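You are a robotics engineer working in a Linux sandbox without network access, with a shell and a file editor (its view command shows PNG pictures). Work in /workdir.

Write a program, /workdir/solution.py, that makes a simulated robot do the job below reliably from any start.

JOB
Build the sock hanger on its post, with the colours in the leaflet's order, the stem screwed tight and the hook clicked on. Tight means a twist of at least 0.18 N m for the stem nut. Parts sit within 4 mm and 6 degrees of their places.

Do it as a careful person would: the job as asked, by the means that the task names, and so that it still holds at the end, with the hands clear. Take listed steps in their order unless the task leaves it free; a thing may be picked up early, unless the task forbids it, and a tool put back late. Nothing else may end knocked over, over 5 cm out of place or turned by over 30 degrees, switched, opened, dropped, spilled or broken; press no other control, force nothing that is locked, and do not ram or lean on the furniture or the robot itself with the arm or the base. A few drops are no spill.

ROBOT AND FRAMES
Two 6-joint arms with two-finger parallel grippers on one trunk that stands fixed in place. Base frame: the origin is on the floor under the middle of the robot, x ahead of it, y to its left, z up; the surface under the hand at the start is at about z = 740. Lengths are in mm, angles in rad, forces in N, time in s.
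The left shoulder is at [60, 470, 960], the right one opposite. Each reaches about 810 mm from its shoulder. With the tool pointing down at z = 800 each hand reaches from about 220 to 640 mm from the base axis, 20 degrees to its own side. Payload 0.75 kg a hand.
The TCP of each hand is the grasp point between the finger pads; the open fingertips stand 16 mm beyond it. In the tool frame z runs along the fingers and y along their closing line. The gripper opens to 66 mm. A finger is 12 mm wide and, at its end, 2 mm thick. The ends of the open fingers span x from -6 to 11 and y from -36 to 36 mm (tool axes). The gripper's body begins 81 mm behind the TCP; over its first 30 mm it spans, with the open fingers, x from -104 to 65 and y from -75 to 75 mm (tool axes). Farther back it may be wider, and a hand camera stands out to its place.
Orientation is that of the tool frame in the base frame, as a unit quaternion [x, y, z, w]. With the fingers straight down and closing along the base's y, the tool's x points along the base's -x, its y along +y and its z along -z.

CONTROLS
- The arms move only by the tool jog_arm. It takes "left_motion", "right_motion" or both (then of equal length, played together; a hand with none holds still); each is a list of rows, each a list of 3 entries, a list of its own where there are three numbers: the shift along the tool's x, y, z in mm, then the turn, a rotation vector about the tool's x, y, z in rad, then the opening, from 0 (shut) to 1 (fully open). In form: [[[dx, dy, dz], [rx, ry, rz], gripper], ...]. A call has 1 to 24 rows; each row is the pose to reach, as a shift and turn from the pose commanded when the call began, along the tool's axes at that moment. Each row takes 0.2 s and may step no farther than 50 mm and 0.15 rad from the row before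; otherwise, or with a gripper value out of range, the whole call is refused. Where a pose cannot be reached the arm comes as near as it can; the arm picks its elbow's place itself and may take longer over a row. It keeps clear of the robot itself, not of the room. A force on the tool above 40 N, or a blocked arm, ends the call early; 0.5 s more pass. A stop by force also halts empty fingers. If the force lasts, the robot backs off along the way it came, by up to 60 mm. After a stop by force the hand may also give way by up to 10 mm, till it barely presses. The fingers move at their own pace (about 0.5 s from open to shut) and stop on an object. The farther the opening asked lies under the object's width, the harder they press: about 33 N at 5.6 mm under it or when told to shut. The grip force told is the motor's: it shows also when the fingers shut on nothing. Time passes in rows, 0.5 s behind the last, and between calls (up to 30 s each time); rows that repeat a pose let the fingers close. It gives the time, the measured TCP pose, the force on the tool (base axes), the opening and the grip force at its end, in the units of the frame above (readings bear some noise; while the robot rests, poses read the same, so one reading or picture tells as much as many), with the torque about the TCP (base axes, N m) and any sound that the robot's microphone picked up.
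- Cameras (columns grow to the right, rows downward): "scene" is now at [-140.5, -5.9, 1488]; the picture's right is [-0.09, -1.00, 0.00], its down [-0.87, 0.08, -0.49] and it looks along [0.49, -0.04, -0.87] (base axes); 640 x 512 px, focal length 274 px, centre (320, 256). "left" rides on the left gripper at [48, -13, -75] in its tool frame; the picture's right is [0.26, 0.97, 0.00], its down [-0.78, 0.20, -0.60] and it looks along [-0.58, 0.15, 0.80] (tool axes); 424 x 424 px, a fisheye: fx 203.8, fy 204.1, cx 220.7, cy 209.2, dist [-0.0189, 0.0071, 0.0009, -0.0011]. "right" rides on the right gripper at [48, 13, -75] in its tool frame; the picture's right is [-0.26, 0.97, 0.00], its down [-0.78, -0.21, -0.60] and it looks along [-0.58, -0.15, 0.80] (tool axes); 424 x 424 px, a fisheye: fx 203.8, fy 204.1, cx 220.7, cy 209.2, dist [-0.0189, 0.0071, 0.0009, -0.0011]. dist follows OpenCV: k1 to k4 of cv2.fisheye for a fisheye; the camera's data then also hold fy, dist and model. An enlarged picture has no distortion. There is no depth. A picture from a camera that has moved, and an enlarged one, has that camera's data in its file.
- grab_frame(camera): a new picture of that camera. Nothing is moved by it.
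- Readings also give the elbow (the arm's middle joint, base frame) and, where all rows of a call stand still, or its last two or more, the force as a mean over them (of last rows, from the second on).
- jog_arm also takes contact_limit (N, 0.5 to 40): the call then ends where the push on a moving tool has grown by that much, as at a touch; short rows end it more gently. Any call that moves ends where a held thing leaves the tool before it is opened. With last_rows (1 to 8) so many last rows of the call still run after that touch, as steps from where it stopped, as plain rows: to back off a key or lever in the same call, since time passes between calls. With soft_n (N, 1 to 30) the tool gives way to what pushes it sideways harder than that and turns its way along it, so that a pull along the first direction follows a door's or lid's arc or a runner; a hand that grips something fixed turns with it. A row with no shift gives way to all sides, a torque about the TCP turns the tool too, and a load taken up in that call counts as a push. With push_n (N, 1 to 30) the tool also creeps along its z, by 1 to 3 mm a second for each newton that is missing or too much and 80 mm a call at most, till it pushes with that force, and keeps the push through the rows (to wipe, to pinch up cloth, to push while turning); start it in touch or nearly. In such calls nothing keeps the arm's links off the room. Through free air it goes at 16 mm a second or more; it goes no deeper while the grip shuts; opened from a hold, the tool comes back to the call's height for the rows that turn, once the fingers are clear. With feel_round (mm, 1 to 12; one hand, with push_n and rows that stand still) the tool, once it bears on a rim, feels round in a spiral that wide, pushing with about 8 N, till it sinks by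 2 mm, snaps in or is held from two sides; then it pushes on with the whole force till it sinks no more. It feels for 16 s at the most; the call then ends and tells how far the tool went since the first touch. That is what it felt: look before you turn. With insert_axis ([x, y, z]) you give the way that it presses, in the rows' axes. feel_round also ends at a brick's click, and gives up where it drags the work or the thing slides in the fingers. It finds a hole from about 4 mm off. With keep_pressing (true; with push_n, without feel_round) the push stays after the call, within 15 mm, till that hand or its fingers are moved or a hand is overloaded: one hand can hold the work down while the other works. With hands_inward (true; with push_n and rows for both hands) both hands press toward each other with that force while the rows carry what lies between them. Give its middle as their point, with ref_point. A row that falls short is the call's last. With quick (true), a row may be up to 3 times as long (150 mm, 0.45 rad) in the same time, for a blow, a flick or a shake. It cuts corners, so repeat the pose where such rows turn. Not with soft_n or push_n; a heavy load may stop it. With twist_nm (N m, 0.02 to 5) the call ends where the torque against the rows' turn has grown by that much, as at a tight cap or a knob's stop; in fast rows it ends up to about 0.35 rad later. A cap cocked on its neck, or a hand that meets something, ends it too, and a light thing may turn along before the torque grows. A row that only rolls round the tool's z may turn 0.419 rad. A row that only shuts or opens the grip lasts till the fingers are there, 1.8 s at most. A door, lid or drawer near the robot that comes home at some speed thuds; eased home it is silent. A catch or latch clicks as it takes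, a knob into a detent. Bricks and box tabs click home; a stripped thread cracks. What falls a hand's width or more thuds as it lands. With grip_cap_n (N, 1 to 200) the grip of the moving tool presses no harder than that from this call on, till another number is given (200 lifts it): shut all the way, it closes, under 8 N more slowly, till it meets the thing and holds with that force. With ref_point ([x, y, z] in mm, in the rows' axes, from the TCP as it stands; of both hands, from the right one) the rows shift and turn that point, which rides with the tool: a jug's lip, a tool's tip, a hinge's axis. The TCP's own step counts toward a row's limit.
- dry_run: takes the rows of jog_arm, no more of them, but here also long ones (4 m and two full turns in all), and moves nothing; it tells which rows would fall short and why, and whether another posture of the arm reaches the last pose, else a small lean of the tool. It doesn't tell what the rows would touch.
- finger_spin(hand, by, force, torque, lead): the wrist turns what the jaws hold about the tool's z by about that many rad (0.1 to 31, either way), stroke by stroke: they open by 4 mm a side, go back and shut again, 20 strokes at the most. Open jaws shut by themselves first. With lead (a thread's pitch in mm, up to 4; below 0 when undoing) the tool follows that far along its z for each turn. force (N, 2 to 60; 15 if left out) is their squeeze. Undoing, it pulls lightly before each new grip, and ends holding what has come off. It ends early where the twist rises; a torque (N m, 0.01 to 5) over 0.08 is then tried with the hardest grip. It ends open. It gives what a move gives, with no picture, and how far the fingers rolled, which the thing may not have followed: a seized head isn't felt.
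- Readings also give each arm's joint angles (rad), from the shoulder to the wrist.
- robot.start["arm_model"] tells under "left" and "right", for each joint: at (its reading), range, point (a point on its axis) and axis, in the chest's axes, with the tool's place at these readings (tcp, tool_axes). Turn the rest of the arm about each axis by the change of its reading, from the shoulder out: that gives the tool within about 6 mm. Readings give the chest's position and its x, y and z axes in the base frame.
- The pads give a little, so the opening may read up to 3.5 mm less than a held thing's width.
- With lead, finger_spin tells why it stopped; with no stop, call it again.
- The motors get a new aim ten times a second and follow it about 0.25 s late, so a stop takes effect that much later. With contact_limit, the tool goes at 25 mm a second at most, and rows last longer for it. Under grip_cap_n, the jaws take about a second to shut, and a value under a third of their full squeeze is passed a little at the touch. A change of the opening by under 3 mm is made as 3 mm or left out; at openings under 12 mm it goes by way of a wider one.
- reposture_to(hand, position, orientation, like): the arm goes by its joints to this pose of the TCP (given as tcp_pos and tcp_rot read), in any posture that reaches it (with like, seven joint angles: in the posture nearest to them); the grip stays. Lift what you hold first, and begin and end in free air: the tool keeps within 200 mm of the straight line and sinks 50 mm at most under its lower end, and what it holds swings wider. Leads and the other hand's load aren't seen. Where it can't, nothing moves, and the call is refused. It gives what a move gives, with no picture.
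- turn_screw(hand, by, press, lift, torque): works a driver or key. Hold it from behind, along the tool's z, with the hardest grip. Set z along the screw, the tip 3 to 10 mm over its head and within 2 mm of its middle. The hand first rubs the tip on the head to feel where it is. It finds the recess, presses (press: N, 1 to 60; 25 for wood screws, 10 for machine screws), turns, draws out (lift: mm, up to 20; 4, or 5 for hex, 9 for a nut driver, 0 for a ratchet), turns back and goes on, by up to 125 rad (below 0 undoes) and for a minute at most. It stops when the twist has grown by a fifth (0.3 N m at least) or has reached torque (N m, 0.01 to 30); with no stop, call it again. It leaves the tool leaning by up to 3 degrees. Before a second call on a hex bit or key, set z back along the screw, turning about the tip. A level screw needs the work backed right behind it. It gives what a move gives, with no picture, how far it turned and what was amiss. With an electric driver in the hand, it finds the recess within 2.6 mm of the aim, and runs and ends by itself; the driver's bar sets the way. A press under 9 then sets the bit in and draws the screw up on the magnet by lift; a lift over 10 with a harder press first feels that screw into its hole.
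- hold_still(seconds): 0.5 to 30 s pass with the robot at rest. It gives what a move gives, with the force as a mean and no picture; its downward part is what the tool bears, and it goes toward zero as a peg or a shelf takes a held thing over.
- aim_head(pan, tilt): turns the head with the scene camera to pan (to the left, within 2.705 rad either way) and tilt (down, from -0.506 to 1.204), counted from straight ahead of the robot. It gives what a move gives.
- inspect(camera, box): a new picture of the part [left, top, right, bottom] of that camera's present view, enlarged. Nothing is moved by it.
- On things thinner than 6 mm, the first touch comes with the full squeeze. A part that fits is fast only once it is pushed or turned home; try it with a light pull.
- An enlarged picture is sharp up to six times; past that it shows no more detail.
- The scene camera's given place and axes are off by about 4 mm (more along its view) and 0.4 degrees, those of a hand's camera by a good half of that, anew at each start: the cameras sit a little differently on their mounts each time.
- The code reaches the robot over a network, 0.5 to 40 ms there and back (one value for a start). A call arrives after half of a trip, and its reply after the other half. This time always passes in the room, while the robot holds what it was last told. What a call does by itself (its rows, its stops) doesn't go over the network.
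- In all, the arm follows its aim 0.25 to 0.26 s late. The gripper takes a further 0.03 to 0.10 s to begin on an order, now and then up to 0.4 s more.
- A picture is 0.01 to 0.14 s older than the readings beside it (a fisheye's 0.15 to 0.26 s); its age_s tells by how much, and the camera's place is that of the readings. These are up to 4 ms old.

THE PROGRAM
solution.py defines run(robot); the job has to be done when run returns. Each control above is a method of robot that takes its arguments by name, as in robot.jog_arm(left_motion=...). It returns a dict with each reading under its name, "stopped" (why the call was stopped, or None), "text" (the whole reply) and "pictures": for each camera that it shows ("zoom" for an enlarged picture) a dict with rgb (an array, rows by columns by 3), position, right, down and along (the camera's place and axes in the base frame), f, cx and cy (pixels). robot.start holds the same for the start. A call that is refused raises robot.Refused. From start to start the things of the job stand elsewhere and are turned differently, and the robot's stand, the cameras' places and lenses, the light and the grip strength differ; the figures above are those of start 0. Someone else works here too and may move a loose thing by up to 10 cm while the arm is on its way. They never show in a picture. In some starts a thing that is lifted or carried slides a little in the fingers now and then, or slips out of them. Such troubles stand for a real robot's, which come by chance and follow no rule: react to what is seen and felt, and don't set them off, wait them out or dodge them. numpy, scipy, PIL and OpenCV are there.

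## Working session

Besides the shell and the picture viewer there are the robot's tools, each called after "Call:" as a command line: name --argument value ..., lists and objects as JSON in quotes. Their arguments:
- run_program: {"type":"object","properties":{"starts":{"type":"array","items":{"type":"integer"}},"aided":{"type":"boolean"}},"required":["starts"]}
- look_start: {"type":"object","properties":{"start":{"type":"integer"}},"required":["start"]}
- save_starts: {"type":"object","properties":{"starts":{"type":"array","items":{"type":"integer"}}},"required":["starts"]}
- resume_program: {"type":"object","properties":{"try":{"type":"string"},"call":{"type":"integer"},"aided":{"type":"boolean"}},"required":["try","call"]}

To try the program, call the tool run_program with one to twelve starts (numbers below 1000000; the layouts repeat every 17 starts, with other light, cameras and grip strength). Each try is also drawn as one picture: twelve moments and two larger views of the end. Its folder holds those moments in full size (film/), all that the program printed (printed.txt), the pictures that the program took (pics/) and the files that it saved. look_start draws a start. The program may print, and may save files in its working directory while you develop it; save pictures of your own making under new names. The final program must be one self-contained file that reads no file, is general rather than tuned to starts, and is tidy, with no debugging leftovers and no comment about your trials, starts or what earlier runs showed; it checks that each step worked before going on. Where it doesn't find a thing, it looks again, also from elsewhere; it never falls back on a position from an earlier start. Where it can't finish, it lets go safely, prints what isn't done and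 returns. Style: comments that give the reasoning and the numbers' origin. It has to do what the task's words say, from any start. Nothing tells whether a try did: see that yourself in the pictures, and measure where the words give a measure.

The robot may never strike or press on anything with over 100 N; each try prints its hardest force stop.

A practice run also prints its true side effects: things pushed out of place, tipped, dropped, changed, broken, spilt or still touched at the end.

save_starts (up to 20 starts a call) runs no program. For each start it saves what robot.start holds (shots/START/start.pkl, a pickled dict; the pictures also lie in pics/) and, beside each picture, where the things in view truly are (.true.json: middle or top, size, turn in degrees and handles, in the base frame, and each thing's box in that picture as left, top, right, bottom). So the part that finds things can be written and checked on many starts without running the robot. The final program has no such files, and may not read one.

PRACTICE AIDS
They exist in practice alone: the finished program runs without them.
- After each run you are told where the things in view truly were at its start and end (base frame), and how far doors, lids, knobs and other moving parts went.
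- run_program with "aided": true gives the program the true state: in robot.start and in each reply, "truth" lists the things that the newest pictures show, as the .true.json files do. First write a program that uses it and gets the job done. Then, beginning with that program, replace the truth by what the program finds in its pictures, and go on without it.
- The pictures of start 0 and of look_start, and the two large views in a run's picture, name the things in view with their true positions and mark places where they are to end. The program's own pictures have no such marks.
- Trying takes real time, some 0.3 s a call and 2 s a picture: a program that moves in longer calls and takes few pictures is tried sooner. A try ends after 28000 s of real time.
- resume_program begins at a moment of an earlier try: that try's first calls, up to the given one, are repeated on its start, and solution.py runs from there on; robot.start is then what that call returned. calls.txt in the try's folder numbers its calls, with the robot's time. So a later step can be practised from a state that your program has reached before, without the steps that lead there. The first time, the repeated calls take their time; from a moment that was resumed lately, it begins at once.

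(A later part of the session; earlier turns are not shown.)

View /workdir/pics/m3.png

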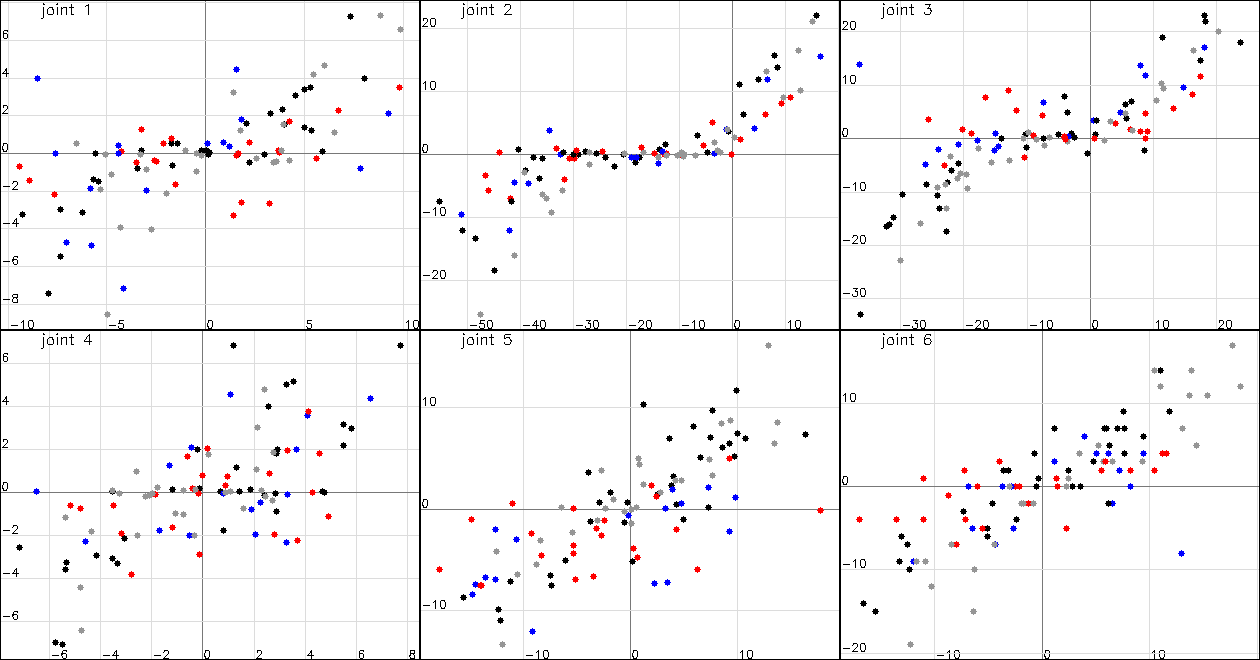

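```bash
cd /workdir && ls -la . src dev runs && cat src/a_geometry.py
```

```text
.:
total 72
drwxr-xr-x  8 agent agent  4096 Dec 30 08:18 .
drwxr-xr-x 22 root  root   4096 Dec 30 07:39 ..
drwxr-xr-x  2 agent agent  4096 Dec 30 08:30 dev
drwxr-xr-x  2 agent agent  4096 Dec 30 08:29 pics
drwxr-xr-x  9 agent agent  4096 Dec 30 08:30 runs
drwxr-xr-x 19 agent agent  4096 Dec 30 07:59 shots
-rw-r--r--  1 agent agent 31101 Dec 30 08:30 solution.py
drwxr-xr-x  2 agent agent  4096 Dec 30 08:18 src
drwxr-xr-x  3 agent agent  4096 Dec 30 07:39 start0
-rw-r--r--  1 agent agent   744 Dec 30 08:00 view_all.py

dev:
total 84
drwxr-xr-x 2 agent agent 4096 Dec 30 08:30 .
drwxr-xr-x 8 agent agent 4096 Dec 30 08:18 ..
-rw-r--r-- 1 agent agent  496 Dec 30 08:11 a1.py
-rw-r--r-- 1 agent agent  948 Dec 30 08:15 a2.py
-rw-r--r-- 1 agent agent 1574 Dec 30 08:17 a3.py
-rw-r--r-- 1 agent agent  853 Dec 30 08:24 a4.py
-rw-r--r-- 1 agent agent  960 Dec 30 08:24 a5.py
-rw-r--r-- 1 agent agent  292 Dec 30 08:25 a6.py
-rw-r--r-- 1 agent agent 1329 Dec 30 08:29 a7.py
-rw-r--r-- 1 agent agent  546 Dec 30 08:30 a8.py
-rw-r--r-- 1 agent agent 4174 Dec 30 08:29 base.py
-rw-r--r-- 1 agent agent  264 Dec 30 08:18 build.py
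-rw-r--r-- 1 agent agent 2015 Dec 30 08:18 calib.py
-rw-r--r-- 1 agent agent 2371 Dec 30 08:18 e1.py
-rw-r--r-- 1 agent agent 2168 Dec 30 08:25 e2.py
-rw-r--r-- 1 agent agent 1018 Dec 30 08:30 e3.py
-rw-r--r-- 1 agent agent 3562 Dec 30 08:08 lib0.py
-rw-r--r-- 1 agent agent  601 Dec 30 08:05 mont.py
-rw-r--r-- 1 agent agent  476 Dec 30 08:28 show.py
-rw-r--r-- 1 agent agent  452 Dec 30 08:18 spy.py

runs:
total 36
drwxr-xr-x 9 agent agent 4096 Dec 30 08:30 .
drwxr-xr-x 8 agent agent 4096 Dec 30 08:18 ..
drwxr-xr-x 4 agent agent 4096 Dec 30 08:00 002_start0
drwxr-xr-x 4 agent agent 4096 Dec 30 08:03 003_start0
drwxr-xr-x 4 agent agent 4096 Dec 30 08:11 004_start0
drwxr-xr-x 4 agent agent 4096 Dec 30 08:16 005_start0
drwxr-xr-x 4 agent agent 4096 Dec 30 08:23 006_start0
drwxr-xr-x 4 agent agent 4096 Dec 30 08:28 007_start0
drwxr-xr-x 4 agent agent 4096 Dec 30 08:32 008_start0

src:
total 44
drwxr-xr-x 2 agent agent  4096 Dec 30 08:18 .
drwxr-xr-x 8 agent agent  4096 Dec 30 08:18 ..
-rw-r--r-- 1 agent agent  1948 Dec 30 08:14 a_geometry.py
-rw-r--r-- 1 agent agent 14624 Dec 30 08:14 b_vision.py
-rw-r--r-- 1 agent agent 12143 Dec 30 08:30 c_arm.py
-rw-r--r-- 1 agent agent   916 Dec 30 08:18 d_parts.py
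import itertools

import cv2
import numpy as np
from scipy.spatial import ConvexHull
from scipy.spatial.transform import Rotation

DEG = np.pi / 180
EX, EY, EZ = np.eye(3)


# ---------------------------------------------------------------------------
# Poses: 4 x 4 matrices, mm and rad
# ---------------------------------------------------------------------------

def unit(v):
    v = np.asarray(v, float)
    return v / np.maximum(np.linalg.norm(v, axis=-1, keepdims=True), 1e-12)


def norm(v):
    return float(np.linalg.norm(v))


def wrap(angle):
    return (angle + np.pi) % (2 * np.pi) - np.pi


def shift(x=0.0, y=0.0, z=0.0):
    T = np.eye(4)
    T[:3, 3] = x, y, z
    return T


def rot_x(a):
    c, s = np.cos(a), np.sin(a)
    return np.array([[1, 0, 0, 0], [0, c, -s, 0], [0, s, c, 0], [0, 0, 0, 1.0]])


def rot_y(a):
    c, s = np.cos(a), np.sin(a)
    return np.array([[c, 0, s, 0], [0, 1, 0, 0], [-s, 0, c, 0], [0, 0, 0, 1.0]])


def rot_z(a):
    c, s = np.cos(a), np.sin(a)
    return np.array([[c, -s, 0, 0], [s, c, 0, 0], [0, 0, 1, 0], [0, 0, 0, 1.0]])


def pose(R, p):
    T = np.eye(4)
    T[:3, :3], T[:3, 3] = R, p
    return T


def inv(T):
    return pose(T[:3, :3].T, -T[:3, :3].T @ T[:3, 3])


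def apply(T, P):
    return np.asarray(P, float) @ T[:3, :3].T + T[:3, 3]


def rotvec(R):
    return cv2.Rodrigues(np.ascontiguousarray(R[:3, :3]))[0].ravel()


def rotmat(v):
    return cv2.Rodrigues(np.array(v, float))[0]


def nudged(T, d):
    """T shifted by d[:3] and turned by d[3:] about its own origin, in the outer frame's axes."""
    return pose(rotmat(d[3:]) @ T[:3, :3], T[:3, 3] + d[:3])


def gap(A, B):
    """The nudge that takes pose A to pose B."""
    return np.r_[B[:3, 3] - A[:3, 3], Rotation.from_matrix(B[:3, :3] @ A[:3, :3].T).as_rotvec()]


def heading(v):
    return float(np.arctan2(v[1], v[0]))


def polar(r, angle, z=0.0):
    return np.array([r * np.cos(angle), r * np.sin(angle), z])
```

```bash
cd /workdir && cat src/b_vision.py src/d_parts.py
```

```text
# ---------------------------------------------------------------------------
# Shapes: convex solids (for hiding and clearance) with the edges that a camera sees
# ---------------------------------------------------------------------------

CREASE, OUTLINE, HOLE = 0, 1, 2


class Shape:
    def __init__(self, colour, spacing=1.5, halo=1.0):
        self.colour, self.spacing = colour, spacing
        self.halo = halo                      # margin by which it hides what lies behind it
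        self.solids = []                      # planes (normal, offset): inside is n.x <= offset
        self.sharp = np.zeros((0, 9))         # point, tangent, way into a hole (zero if none)
        self.round = np.zeros((0, 7))         # axis point, axis, radius: outline depends on the view
        self.corners = np.zeros((0, 3))

    def _along(self, a, b):
        n = max(2, int(norm(b - a) / self.spacing))
        return a + np.outer(np.linspace(0, 1, n + 2)[1:-1], b - a), np.tile(unit(b - a), (n, 1))

    def line(self, a, b, into=(0, 0, 0)):
        P, T = self._along(np.asarray(a, float), np.asarray(b, float))
        self.sharp = np.vstack([self.sharp, np.c_[P, T, np.tile(into, (len(P), 1))]])
        return self

    def ring(self, r, z, frame=np.eye(4), hole=False):
        a = np.linspace(0, 2 * np.pi, max(12, int(2 * np.pi * r / self.spacing)), endpoint=False)
        out = np.c_[np.cos(a), np.sin(a), 0 * a]
        R = frame[:3, :3].T
        rows = np.c_[apply(frame, r * out + z * EZ), np.cross(EZ, out) @ R, -out @ R * hole]
        self.sharp = np.vstack([self.sharp, rows])
        return self

    def solid(self, points):
        points = np.asarray(points, float)
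        planes = np.unique(ConvexHull(points).equations.round(5), axis=0)
        self.solids.append(planes * [1, 1, 1, -1])
        self.corners = np.vstack([self.corners, points])
        return self

    def prism(self, outline, z0, z1, frame=np.eye(4), edges="bts"):
        """A convex prism; edges names those to be seen: bottom, top, sides."""
        low, high = (apply(frame, np.c_[outline, np.full(len(outline), z)]) for z in (z0, z1))
        for i in range(len(low)):
            for key, a, b in (("b", low[i - 1], low[i]), ("t", high[i - 1], high[i]),
                              ("s", low[i], high[i])):
                if key in edges:
                    self.line(a, b)
        return self.solid(np.vstack([low, high]))

    def box(self, x, y, z, frame=np.eye(4), edges="bts"):
        outline = [(x[0], y[0]), (x[1], y[0]), (x[1], y[1]), (x[0], y[1])]
        return self.prism(outline, z[0], z[1], frame, edges)

    def rod(self, a, b, r):
        P, T = self._along(np.asarray(a, float), np.asarray(b, float))
        self.round = np.vstack([self.round, np.c_[P, T, np.full(len(P), r)]])
        return self

    def cylinder(self, r, z0, z1, frame=np.eye(4), edges="bts"):
        self.prism(polygon(20, r), z0, z1, frame, "")
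        for key, z in (("b", z0), ("t", z1)):
            if key in edges:
                self.ring(r, z, frame)
        if "s" in edges:
            self.rod(apply(frame, z0 * EZ), apply(frame, z1 * EZ), r)
        return self

    def blocks(self, eye, P, grow=0.0, beyond=False):
        """Which sight lines from eye to the points (or on past them) meet the shape."""
        hit = np.zeros(len(P), bool)
        for planes in self.solids:
            room = planes[:, 3] + grow - planes[:, :3] @ eye
            rate = (P - eye) @ planes[:, :3].T
            t = room / np.where(np.abs(rate) < 1e-9, 1e-9, rate)
            enter = np.where(rate <= -1e-9, t, 0).max(1)
            leave = np.where(rate > -1e-9, t, np.inf).min(1)
            hit |= enter < (leave if beyond else np.minimum(leave, 1))
        return hit

    def distance(self, P):
        """A lower bound of each point's distance from the shape, below 0 inside it."""
        return np.min([(P @ s[:, :3].T - s[:, 3]).max(1) for s in self.solids], axis=0)

    def edges(self, eye):
        """Edge points seen from eye: place, way across the edge (outward), and kind."""
        C, A, r = self.round[:, :3], self.round[:, 3:6], self.round[:, 6:]
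        to_eye = eye - C - A * ((eye - C) * A).sum(1, keepdims=True)
        k = np.minimum(r / np.maximum(np.linalg.norm(to_eye, axis=1, keepdims=True), 1e-6), 0.9)
        near, side = C + r * k * unit(to_eye), r * np.sqrt(1 - k * k) * np.cross(A, unit(to_eye))
        P = np.vstack([self.sharp[:, :3], near + side, near - side])
        tangent = np.vstack([self.sharp[:, 3:6], A, A])
        into = np.vstack([self.sharp[:, 6:], 0 * A, 0 * A])
        across = np.cross(tangent, unit(P - eye))
        seen = ~self.blocks(eye, P, -0.15) & (np.linalg.norm(across, axis=1) > 0.25)
        P, across, into = P[seen], unit(across[seen]), into[seen]
        ahead, behind = (self.blocks(eye, P + s * across, beyond=True) for s in (0.7, -0.7))
        kind = np.where(into.any(1), HOLE, np.where(ahead != behind, OUTLINE, CREASE))
        turn = np.where(kind == HOLE, (across * into).sum(1) > 0, ahead)
        return P, np.where(turn[:, None], -across, across), kind


def polygon(n, r, start=0.0):
    a = start + np.arange(n) * 2 * np.pi / n
    return r * np.c_[np.cos(a), np.sin(a)]


# ---------------------------------------------------------------------------
# Pictures
# ---------------------------------------------------------------------------

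# Chroma as (ln R/G, ln B/G), which shading leaves alone, and how far it may stray.
CHROMA = {"blue": (-0.60, 0.45, 0.33), "green": (-0.70, -0.65, 0.30), "yellow": (0.17, -1.35, 0.30),
          "pink": (0.62, 0.25, 0.27), "teal": (-1.05, -0.05, 0.36), "white": (0.05, -0.12, 0.19),
          "brown": (0.42, -0.55, 0.25)}


class View:
    """A distortion-free picture; camera is its pose (right, down, along) in the frame in use."""

    def __init__(self, picture):
        self.rgb = np.asarray(picture["rgb"], np.float32)
        self.f = float(picture["f"])
        self.centre = np.array([picture["cx"], picture["cy"]], float) - 0.5
        axes = np.array([picture[k] for k in ("right", "down", "along")], float).T
        self.camera = pose(Rotation.from_matrix(axes).as_matrix(), picture["position"])
        self.size = np.array(self.rgb.shape[1::-1])
        self.smooth = cv2.GaussianBlur(self.rgb, (0, 0), 0.9)
        self._likeness = {}

    def project(self, P):
        Q = apply(inv(self.camera), P)
        return self.f * Q[..., :2] / np.maximum(Q[..., 2:], 1e-3) + self.centre

    def on_level(self, uv, z):
        """Where the pixels' sight lines meet the level z."""
        flat = (np.asarray(uv, float) - self.centre) / self.f
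        way = np.concatenate([flat, np.ones_like(flat[..., :1])], -1) @ self.camera[:3, :3].T
        return self.camera[:3, 3] + way * (z - self.camera[2, 3]) / way[..., 2:]

    def inside(self, uv, margin=3):
        return ((uv >= margin) & (uv < self.size - 1 - margin)).all(-1)

    def likeness(self, colour):
        """Per pixel, 0 to 1: how much it looks like that colour."""
        if colour not in self._likeness:
            grey = self.smooth.max(2)
            dark = 1 / (1 + (grey / 62) ** 6)
            if colour == "black":
                like = dark
            else:
                a, b, width = CHROMA[colour]
                L = np.log(self.smooth + 6)
                d2 = (L[..., 0] - L[..., 1] - a) ** 2 + (L[..., 2] - L[..., 1] - b) ** 2
                like = 1 / (1 + (d2 / width ** 2) ** 2) * (1 - dark if colour == "white" else 1)
            self._likeness[colour] = like.astype(np.float32)
        return self._likeness[colour]


def sample(image, uv):
    uv = uv.astype(np.float32)
    return cv2.remap(image, uv[..., 0], uv[..., 1], cv2.INTER_LINEAR, borderMode=cv2.BORDER_REPLICATE)


# ---------------------------------------------------------------------------
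# Fitting a shape's edges to pictures
# ---------------------------------------------------------------------------

class Trace:
    """The shape's visible edge points in one view, and the picture's edges across each of them."""

    def __init__(self, shape, T, view, hiders):
        eye = view.camera[:3, 3]
        P, across, kind = shape.edges(apply(inv(T), eye))
        W = apply(T, P)
        keep = view.inside(view.project(W)) & (apply(inv(view.camera), W)[:, 2] > 15)
        for other, at in hiders:
            keep &= ~other.blocks(apply(inv(at), eye), apply(inv(at), W), other.halo)
        self.view, self.colour = view, shape.colour
        self.P, self.kind, W, across = P[keep], kind[keep], W[keep], across[keep] @ T[:3, :3].T
        self.uv = view.project(W)
        along = unit(view.project(W + 0.1 * unit(np.cross(across, W - eye))) - self.uv)
        self.normal = along[:, ::-1] * [1, -1]
        self.normal *= np.sign(((view.project(W + 0.1 * across) - self.uv) * self.normal).sum(1))[:, None]
        self.along = along

    def search(self, reach):
        """Find the colour steps within reach pixels, each with a weight for how well it suits."""
        s = np.arange(-reach - 4, reach + 5)
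        line = self.uv[:, None] + s[:, None] * self.normal[:, None]
        rgb = sum(sample(self.view.smooth, line + k * self.along[:, None]) for k in (-2, 0, 2)) / 3
        step = (rgb[:, 2:] - rgb[:, :-2]) / 2
        strength = np.linalg.norm(step, axis=2)
        before, at, after = strength[:, 2:-4], strength[:, 3:-3], strength[:, 4:-2]
        peak = (at >= before) & (at > after)
        self.offset = s[4:-4] + 0.5 * (before - after) / np.minimum(before - 2 * at + after, -1e-6) * peak
        contrast = at / (np.linalg.norm(rgb[:, 4:-4], axis=2) + 30)
        like = sample(self.view.likeness(self.colour), line)
        inner, outer = like[:, 1:-7], like[:, 7:-1]
        kind = self.kind[:, None]
        suits = np.where(kind == OUTLINE, inner * (1 - 0.8 * outer),
                         np.where(kind == HOLE, outer * (step[:, 3:-3].sum(2) > 0), 0.6 * inner * outer))
        full = np.where(kind == CREASE, 0.012, 0.025)     # contrast per pixel of a clear edge
        self.weight = peak * suits * contrast ** 2 / (contrast ** 2 + full ** 2)

    def residuals(self, T, sigma):
        """Per point: how far its edge lies off, how sure that is, and the effect of a nudge of T."""
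        camera = self.view.camera
        W = apply(T, self.P)
        Q = apply(inv(camera), W)
        moved = ((self.view.project(W) - self.uv) * self.normal).sum(1)
        off = self.offset - moved[:, None]
        w = self.weight * np.exp(-0.5 * (off / sigma) ** 2)
        total = w.sum(1)
        slope = np.c_[self.normal, -(self.normal * Q[:, :2]).sum(1) / Q[:, 2]] * self.view.f / Q[:, 2:]
        slope = slope @ camera[:3, :3].T
        return ((w * off).sum(1) / (total + 1e-9), total / (total + 0.2),
                np.c_[slope, np.cross(W - T[:3, 3], slope)])

    def best_shifts(self, reach, count):
        """The picture shifts, up to reach pixels, that lay the most edge points on fitting edges."""
        k = 3                                             # a third of the size is fine enough here
        small = lambda image: cv2.resize(image, None, fx=1 / k, fy=1 / k, interpolation=cv2.INTER_AREA)
        like = small(self.view.likeness(self.colour))
        light = np.log(small(self.view.smooth).mean(2) + 10)
        n = int(reach / k) + 1
        slopes = [[np.pad(g, n + 1) for g in np.gradient(cv2.GaussianBlur(image, (0, 0), 1.0))[::-1]]
                  for image in (like, light)]
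        like = np.pad(cv2.dilate(like, np.ones((3, 3))), n + 1)
        score = np.zeros((2 * n + 1, 2 * n + 1))
        for (u, v), (nu, nv), kind in zip(((self.uv - 1) / k).round().astype(int) + 1, self.normal, self.kind):
            part = np.s_[v:v + 2 * n + 1, u:u + 2 * n + 1]
            gu, gv = slopes[int(kind != OUTLINE)]
            rise = gu[part] * nu + gv[part] * nv
            if kind == OUTLINE:
                score += np.clip(-rise / 0.15, -0.3, 1)
            elif kind == HOLE:
                score += np.clip(rise / 0.10, -0.3, 1) * like[part]
            else:
                score += 0.2 * np.clip(np.abs(rise) / 0.03, 0, 1) * like[part]
        v, u = np.nonzero(score == cv2.dilate(score, np.ones((5, 5))))
        order = np.argsort(-score[v, u])[:count]
        return [k * np.array([u[i] - n, v[i] - n], float) for i in order]


class Fit:
    """A fitted pose, the share of edge points that lie on picture edges, and the pose's covariance."""

    def __init__(self, T, score=0.0, points=0, cov=np.eye(6) * 1e6):
        self.T, self.score, self.points, self.cov = T, score, points, cov


def spread(mm, deg, T=np.eye(4)):
    """A covariance from standard deviations along and about the axes of T."""
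    B = np.kron(np.eye(2), T[:3, :3])
    return B @ np.diag(np.r_[np.broadcast_to(mm, 3), np.broadcast_to(deg, 3) * DEG] ** 2.0) @ B.T


def refine(shape, T, views, guess, cov, hiders=(), sigmas=(8, 4, 2, 1.2)):
    """Pull T onto the pictures' edges, with a window that narrows, held by a guess with covariance cov."""
    prior = np.linalg.inv(cov)
    for sigma in sigmas:
        traces = [t for t in (Trace(shape, T, v, hiders) for v in views) if len(t.P) > 5]
        if not traces:
            return Fit(T)
        for trace in traces:
            trace.search(int(3 * sigma) + 2)
        for _ in range(5):
            H, g = prior.copy(), prior @ gap(T, guess)
            for trace in traces:
                off, sure, J = trace.residuals(T, sigma)
                # Errors along an edge go together: a view counts as some 40 independent points.
                w = sure * min(1.0, 40 / len(off)) / (0.5 * sigma) ** 2
                H += J.T @ (J * w[:, None])
                g += J.T @ (w * off)
            T = nudged(T, np.linalg.solve(H, g))
    sure = np.concatenate([t.residuals(T, sigma)[1][t.kind != CREASE] for t in traces])
    return Fit(T, float(sure.sum() / (len(sure) + 5)), len(sure), np.linalg.inv(H))


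def locate(shape, guess, cov, views, hiders=(), reach=0.0, tries=3):
    """Like refine, but first looks up to reach mm round the guess in the first view."""
    view, starts = views[0], [guess]
    trace = Trace(shape, guess, view, hiders)
    if reach and len(trace.P) > 5:
        middle = apply(guess, trace.P.mean(0))
        per_px = apply(inv(view.camera), middle)[2] / view.f
        starts = [shift(*view.camera[:3, :2] @ s * per_px) @ guess
                  for s in trace.best_shifts(reach / per_px, tries)]
    return max((refine(shape, T, views, guess, cov, hiders) for T in starts), key=lambda fit: fit.score)


# ---------------------------------------------------------------------------
# The parts, measured in enlarged pictures
# ---------------------------------------------------------------------------

TABLE = 740.0
HUB_LEVEL = 823.0             # the hub's top face, which is the origin of its frame
SOCKET_RADIUS, SOCKET_HALF = 30.55, 6.27
BOSS_TOP, STUD_TOP = 14.4, 48.0


def hub_shape():
    hub = Shape("white")
    hub.prism(polygon(8, 41 / np.cos(22.5 * DEG), 22.5 * DEG), -20, 0, edges="ts")
    hub.cylinder(15.9, 0, BOSS_TOP).cylinder(3.85, BOSS_TOP, STUD_TOP, edges="st")
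    for k in range(8):
        square = polygon(4, SOCKET_HALF * 2 ** 0.5, 45 * DEG) + [SOCKET_RADIUS, 0]
        square = apply(rot_z(k * 45 * DEG), np.c_[square, np.zeros(4)])
        for a, b in zip(square, np.roll(square, 1, 0)):
            hub.line(a, b, unit(square.mean(0) - (a + b) / 2))
    return hub


HUB = hub_shape()
```

```bash
cd /workdir && cat src/c_arm.py
```

```text
# ---------------------------------------------------------------------------
# Arm kinematics; the lengths follow from the joint points in robot.start["arm_model"]
# ---------------------------------------------------------------------------

UPPER_ARM, FOREARM, WRIST_TO_TCP, UPPER_BEND = 305.94, 300.0, 199.7, 0.1974
# The joints' ranges less a margin. The wrist stays bent, since its neighbours spin round
# when it passes through straight, and so does the elbow (0.197 is straight).
JOINT_LOW = np.array([-2.9, -1.7, 0.34, -2.9, 0.22, -2.95])
JOINT_HIGH = np.array([2.9, 1.15, 3.0, 2.9, 2.12, 2.95])


def shoulder(side):
    """side is +1 for the right arm and -1 for the left, whose rolling joints count the other way."""
    return np.array([60.0, -470.0 * side, 960.0])


def joint_frames(side, q):
    waist = shift(*shoulder(side)) @ rot_z(side * q[0])
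    elbow = waist @ rot_y(q[1] + UPPER_BEND) @ shift(z=UPPER_ARM) @ rot_y(q[2] - UPPER_BEND)
    wrist = elbow @ rot_z(side * q[3]) @ shift(z=FOREARM) @ rot_y(q[4])
    return waist, elbow, wrist, wrist @ rot_z(side * q[5]) @ shift(z=WRIST_TO_TCP)


def forward(side, q):
    return joint_frames(side, q)[3]


def jacobian(side, q):
    waist, elbow, wrist, tool = joint_frames(side, q)
    joints = ((waist, 2, side), (waist, 1, 1), (elbow, 1, 1), (elbow, 2, side), (wrist, 1, 1), (wrist, 2, side))
    axes = np.array([F[:3, k] * sign for F, k, sign in joints])
    levers = np.array([tool[:3, 3] - F[:3, 3] for F, _, _ in joints])
    return np.c_[np.cross(axes, levers), axes].T


def inverse(side, T):
    """The elbow-up joint angles for T; beyond reach, those of the stretched arm."""
    w = T[:3, 3] - WRIST_TO_TCP * T[:3, 2] - shoulder(side)
    d = norm(w)
    down = np.arctan2(np.hypot(w[0], w[1]), w[2])
    upper = down - np.arccos(np.clip((UPPER_ARM ** 2 + d * d - FOREARM ** 2) / (2 * UPPER_ARM * d), -1, 1))
    fore = down + np.arccos(np.clip((FOREARM ** 2 + d * d - UPPER_ARM ** 2) / (2 * FOREARM * d), -1, 1))
    M = (rot_z(heading(w)) @ rot_y(fore)).T @ T
    return np.array([side * heading(w), upper - UPPER_BEND, fore - upper + UPPER_BEND,
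                     side * np.arctan2(M[1, 2], M[0, 2]), np.arccos(np.clip(M[2, 2], -1, 1)),
                     side * np.arctan2(M[2, 1], -M[2, 0])])


def joint_room(q):
    return float(np.minimum(q - JOINT_LOW, JOINT_HIGH - q).min())


def tool_at(p, towards, lean):
    """Fingers down at p, leaning by lean towards a heading; the camera is on the side they lean from."""
    return shift(*p) @ rot_z(towards) @ rot_y(np.pi - lean)


# ---------------------------------------------------------------------------
# One hand: true poses in, rows out
# ---------------------------------------------------------------------------

FULL_OPENING = 66.0
# What makes the true pose differ from the one read: six joint zeros, the sag of the three
# pitching joints, and the camera's seat (shift and turn). Their likely sizes:
ERROR_SIZES = np.r_[np.array([1.2, 1.2, 1.2, 2.5, 2.5, 2.5, 0.4, 0.4, 0.4]) * DEG, [2.0] * 3, [0.25 * DEG] * 3]
# How far a joint's command has to lead it (rad) to keep it sliding against its friction,
# backward and forward, as measured in free air. Each hand refines its own copy as it goes.
SLIDING_LEAD = np.array([[-0.004, -0.026, -0.013, -0.003, -0.011, -0.007],
                         [0.004, 0.005, 0.013, 0.003, 0.002, 0.007]])


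class Trouble(Exception):
    """A step did not work."""


class Hand:
    def __init__(self, link, name):
        self.link, self.name, self.side = link, name, 1 if name == "right" else -1
        self.errors = np.zeros(len(ERROR_SIZES))
        self.lead = SLIDING_LEAD.copy()
        self.command = self.reading
        self.opening = self.width
        self.lens = link.reply["pictures"][name]
        self.mount = inv(self.reading) @ View(self.lens).camera

    def told(self, key):
        return self.link.reply[f"{self.name}_{key}"]

    @property
    def width(self):
        return float(self.told("grip_width"))

    @property
    def reading(self):
        return pose(Rotation.from_quat(self.told("tcp_rot")).as_matrix(), self.told("tcp_pos"))

    @property
    def joints(self):
        """The joint readings, sharpened by the TCP reading, which has the finer digits."""
        q = np.delete(np.array(self.told("joint angles"), float), 2)
        J = jacobian(self.side, q)[:3] / 0.1
        miss = (self.reading[:3, 3] - forward(self.side, q)[:3, 3]) / 0.1
        return q + np.linalg.solve(J.T @ J + np.eye(6) / 0.0006 ** 2, J.T @ miss)

    def offsets(self, q, errors=None):
        errors = self.errors if errors is None else errors
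        pitch = np.sin([q[1] + UPPER_BEND, q[1] + q[2], q[1] + q[2] + q[4]]) * errors[6:9]
        return errors[:6] + [0, pitch[0], pitch[1], 0, pitch[2], 0]

    def pose_at(self, q, errors=None):
        return forward(self.side, q + self.offsets(q, errors))

    def joints_for(self, T):
        q = inverse(self.side, T)
        return q - self.offsets(q - self.offsets(q))

    def room(self, T):
        """By how much (rad) the joints stay inside their limits at T; below 0 it is out of reach."""
        q = inverse(self.side, T)
        return min(joint_room(q - self.offsets(q)), q[2] - JOINT_LOW[2])

    @property
    def at(self):
        return self.pose_at(self.joints)

    def true_camera(self, q, given, errors=None):
        errors = self.errors if errors is None else errors
        return self.pose_at(q, errors) @ inv(forward(self.side, q)) @ given @ nudged(np.eye(4), errors[9:])

    @property
    def eye(self):
        """The camera's true pose in the tool frame."""
        return self.mount @ nudged(np.eye(4), self.errors[9:])

    # -- pictures -----------------------------------------------------------

    def pixels(self, P):
        """Fisheye pixels of points given in the tool frame."""
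        Q = apply(inv(self.eye), P)
        angle = np.arctan2(np.hypot(Q[:, 0], Q[:, 1]), Q[:, 2])
        angle = angle * (1 + self.lens["dist"][0] * angle ** 2 + self.lens["dist"][1] * angle ** 4)
        return unit(Q[:, :2]) * (self.lens["f"] * angle)[:, None] + [self.lens["cx"], self.lens["cy"]]

    def look(self, points, margin=12):
        """An enlarged picture round the points. Its camera is the true one; .tool is the hand's pose."""
        uv = self.pixels(apply(inv(self.at), np.atleast_2d(points)))
        view = self.link.enlarge(self.name, uv, margin, self.lens["rgb"].shape, 75)
        view.given, view.joints = view.camera, self.joints
        view.camera = self.true_camera(view.joints, view.given)
        view.tool = view.camera @ inv(self.eye)
        return view

    # -- motion -------------------------------------------------------------

    def send(self, poses, **options):
        """Command these poses (as the motors count), a row each. Returns why it stopped, or None."""
        for start in range(0, len(poses), 24):
            chunk = poses[start:start + 24]
            steps = [inv(self.command) @ T for T in chunk]
            rows = [[S[:3, 3].tolist(), rotvec(S).tolist(), float(np.clip(self.opening / FULL_OPENING, 0, 1))]
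                    for S in steps]
            stopped = self.link.call("jog_arm", **{self.name + "_motion": rows}, **options)["stopped"]
            self.command = self.reading if stopped else chunk[-1]
            if stopped:
                return stopped
        return None

    def sync(self):
        """Rows count from the commanded pose, which no reading tells: set it anew where the hand is."""
        self.command = forward(self.side, self.joints + self.lead.mean(0))
        self.link.call("reposture_to", hand=self.name, position=self.command[:3, 3].tolist(),
                       orientation=Rotation.from_matrix(self.command[:3, :3]).as_quat().tolist(),
                       like=list(self.told("joint angles")))

    def play(self, aims, **options):
        """Command these joint angles, with more rows put in where a step is too long for one."""
        poses, last = [], self.command
        for q in aims:
            T = forward(self.side, np.maximum(q, [-9, -9, UPPER_BEND + 0.07, -9, -9, -9]))
            d = gap(last, T)
            n = int(max(norm(d[:3]) / 48, norm(d[3:]) / 0.145)) + 1
            poses += [nudged(last, d * (i + 1) / n) for i in range(n)]
            last = T
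        return self.send(poses, **options)

    def follow(self, path, rest=True, **options):
        """Lead the joints through a path of joint angles, each by what its friction takes."""
        path = np.vstack([self.joints, path])
        step = np.diff(path, axis=0)
        middle = self.lead.mean(0)
        way = np.clip(step / 0.0004, -1, 1)
        aims = list(path[1:] + middle + way * (self.lead[1] - middle))
        # Joints left under load creep on, so the command ends in the middle of their friction.
        stopped = self.play(aims + [aims[-1], path[-1] + middle] * rest, **options)
        if rest and not stopped and not options:
            miss = path[-1] - self.joints
            for j in np.nonzero(np.abs(way[-1]) == 1)[0]:
                end = int(way[-1, j] > 0)
                self.lead[end, j] += 0.6 * np.clip(miss[j], -0.004, 0.004)
            self.lead = np.clip(self.lead, SLIDING_LEAD - LEAD_PLAY, SLIDING_LEAD + LEAD_PLAY)
        return stopped

    def line(self, target, pace=20.0, start=None):
        """Joint angles along the straight way to target, pace mm a row at most, eased at both ends."""
        start = self.at if start is None else start
        d = gap(start, target)
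        return [self.joints_for(nudged(start, d * s))
                for s in eased(max(norm(d[:3]) / pace, norm(d[3:]) / (0.004 * pace + 0.02)))]

    def swing(self, target, pace=35.0, start=None):
        """The same with every joint turning evenly: it can leave neither reach nor limits."""
        a, b = self.joints if start is None else self.joints_for(start), self.joints_for(target)
        marks = [forward(self.side, a + (b - a) * s) for s in np.linspace(0, 1, 7)]
        steps = np.array([gap(A, B) for A, B in zip(marks, marks[1:])])
        rows = 6 * max(np.linalg.norm(steps[:, :3], axis=1).max() / pace,
                       np.linalg.norm(steps[:, 3:], axis=1).max() / (0.0038 * pace))
        return [a + (b - a) * s for s in eased(rows)]

    def settle(self, target, tolerance=0.3, tries=5):
        """Small moves until the TCP reads within tolerance of target."""
        for _ in range(tries):
            d = gap(self.at, target)
            if norm(d[:3]) < tolerance and norm(d[3:]) < (0.2 + 0.5 * tolerance) * DEG:
                return True
            if self.follow(self.line(target, 8)):
                return False
        return False

    def grip(self, opening, rows=1, **options):
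        self.opening = opening
        return self.send([self.command] * rows, **options)


LEAD_PLAY = np.array([0.005, 0.02, 0.015, 0.005, 0.012, 0.008])


def eased(rows):
    """Shares 0..1 of a move that takes so many rows at full pace; a long one starts and ends slower."""
    n = max(1, int(np.ceil(rows)))
    steps = np.r_[0.5, np.ones(n - 1), 0.5] if n > 2 else np.ones(n)
    return np.cumsum(steps) / steps.sum()


class Link:
    """The robot's calls, and the newest reply that had readings."""

    def __init__(self, robot):
        self.robot, self.reply = robot, robot.start

    def call(self, name, **arguments):
        self.reply = getattr(self.robot, name)(**arguments)
        return self.reply

    def enlarge(self, camera, uv, margin, shape, least):
        """An enlarged picture that holds these pixels of the camera, at least least pixels high."""
        size = np.array(shape[1::-1], float)
        low, high = np.clip(uv.min(0) - margin, 0, size), np.clip(uv.max(0) + margin, 0, size)
        half = size / 2 * min(1.0, max(((high - low) / size).max(), least / size[1]))
        middle = np.clip((low + high) / 2, half, size - half)
        box = np.r_[middle - half, middle + half].round().astype(int).tolist()
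        return View(self.robot.inspect(camera=camera, box=box)["pictures"]["zoom"])
```

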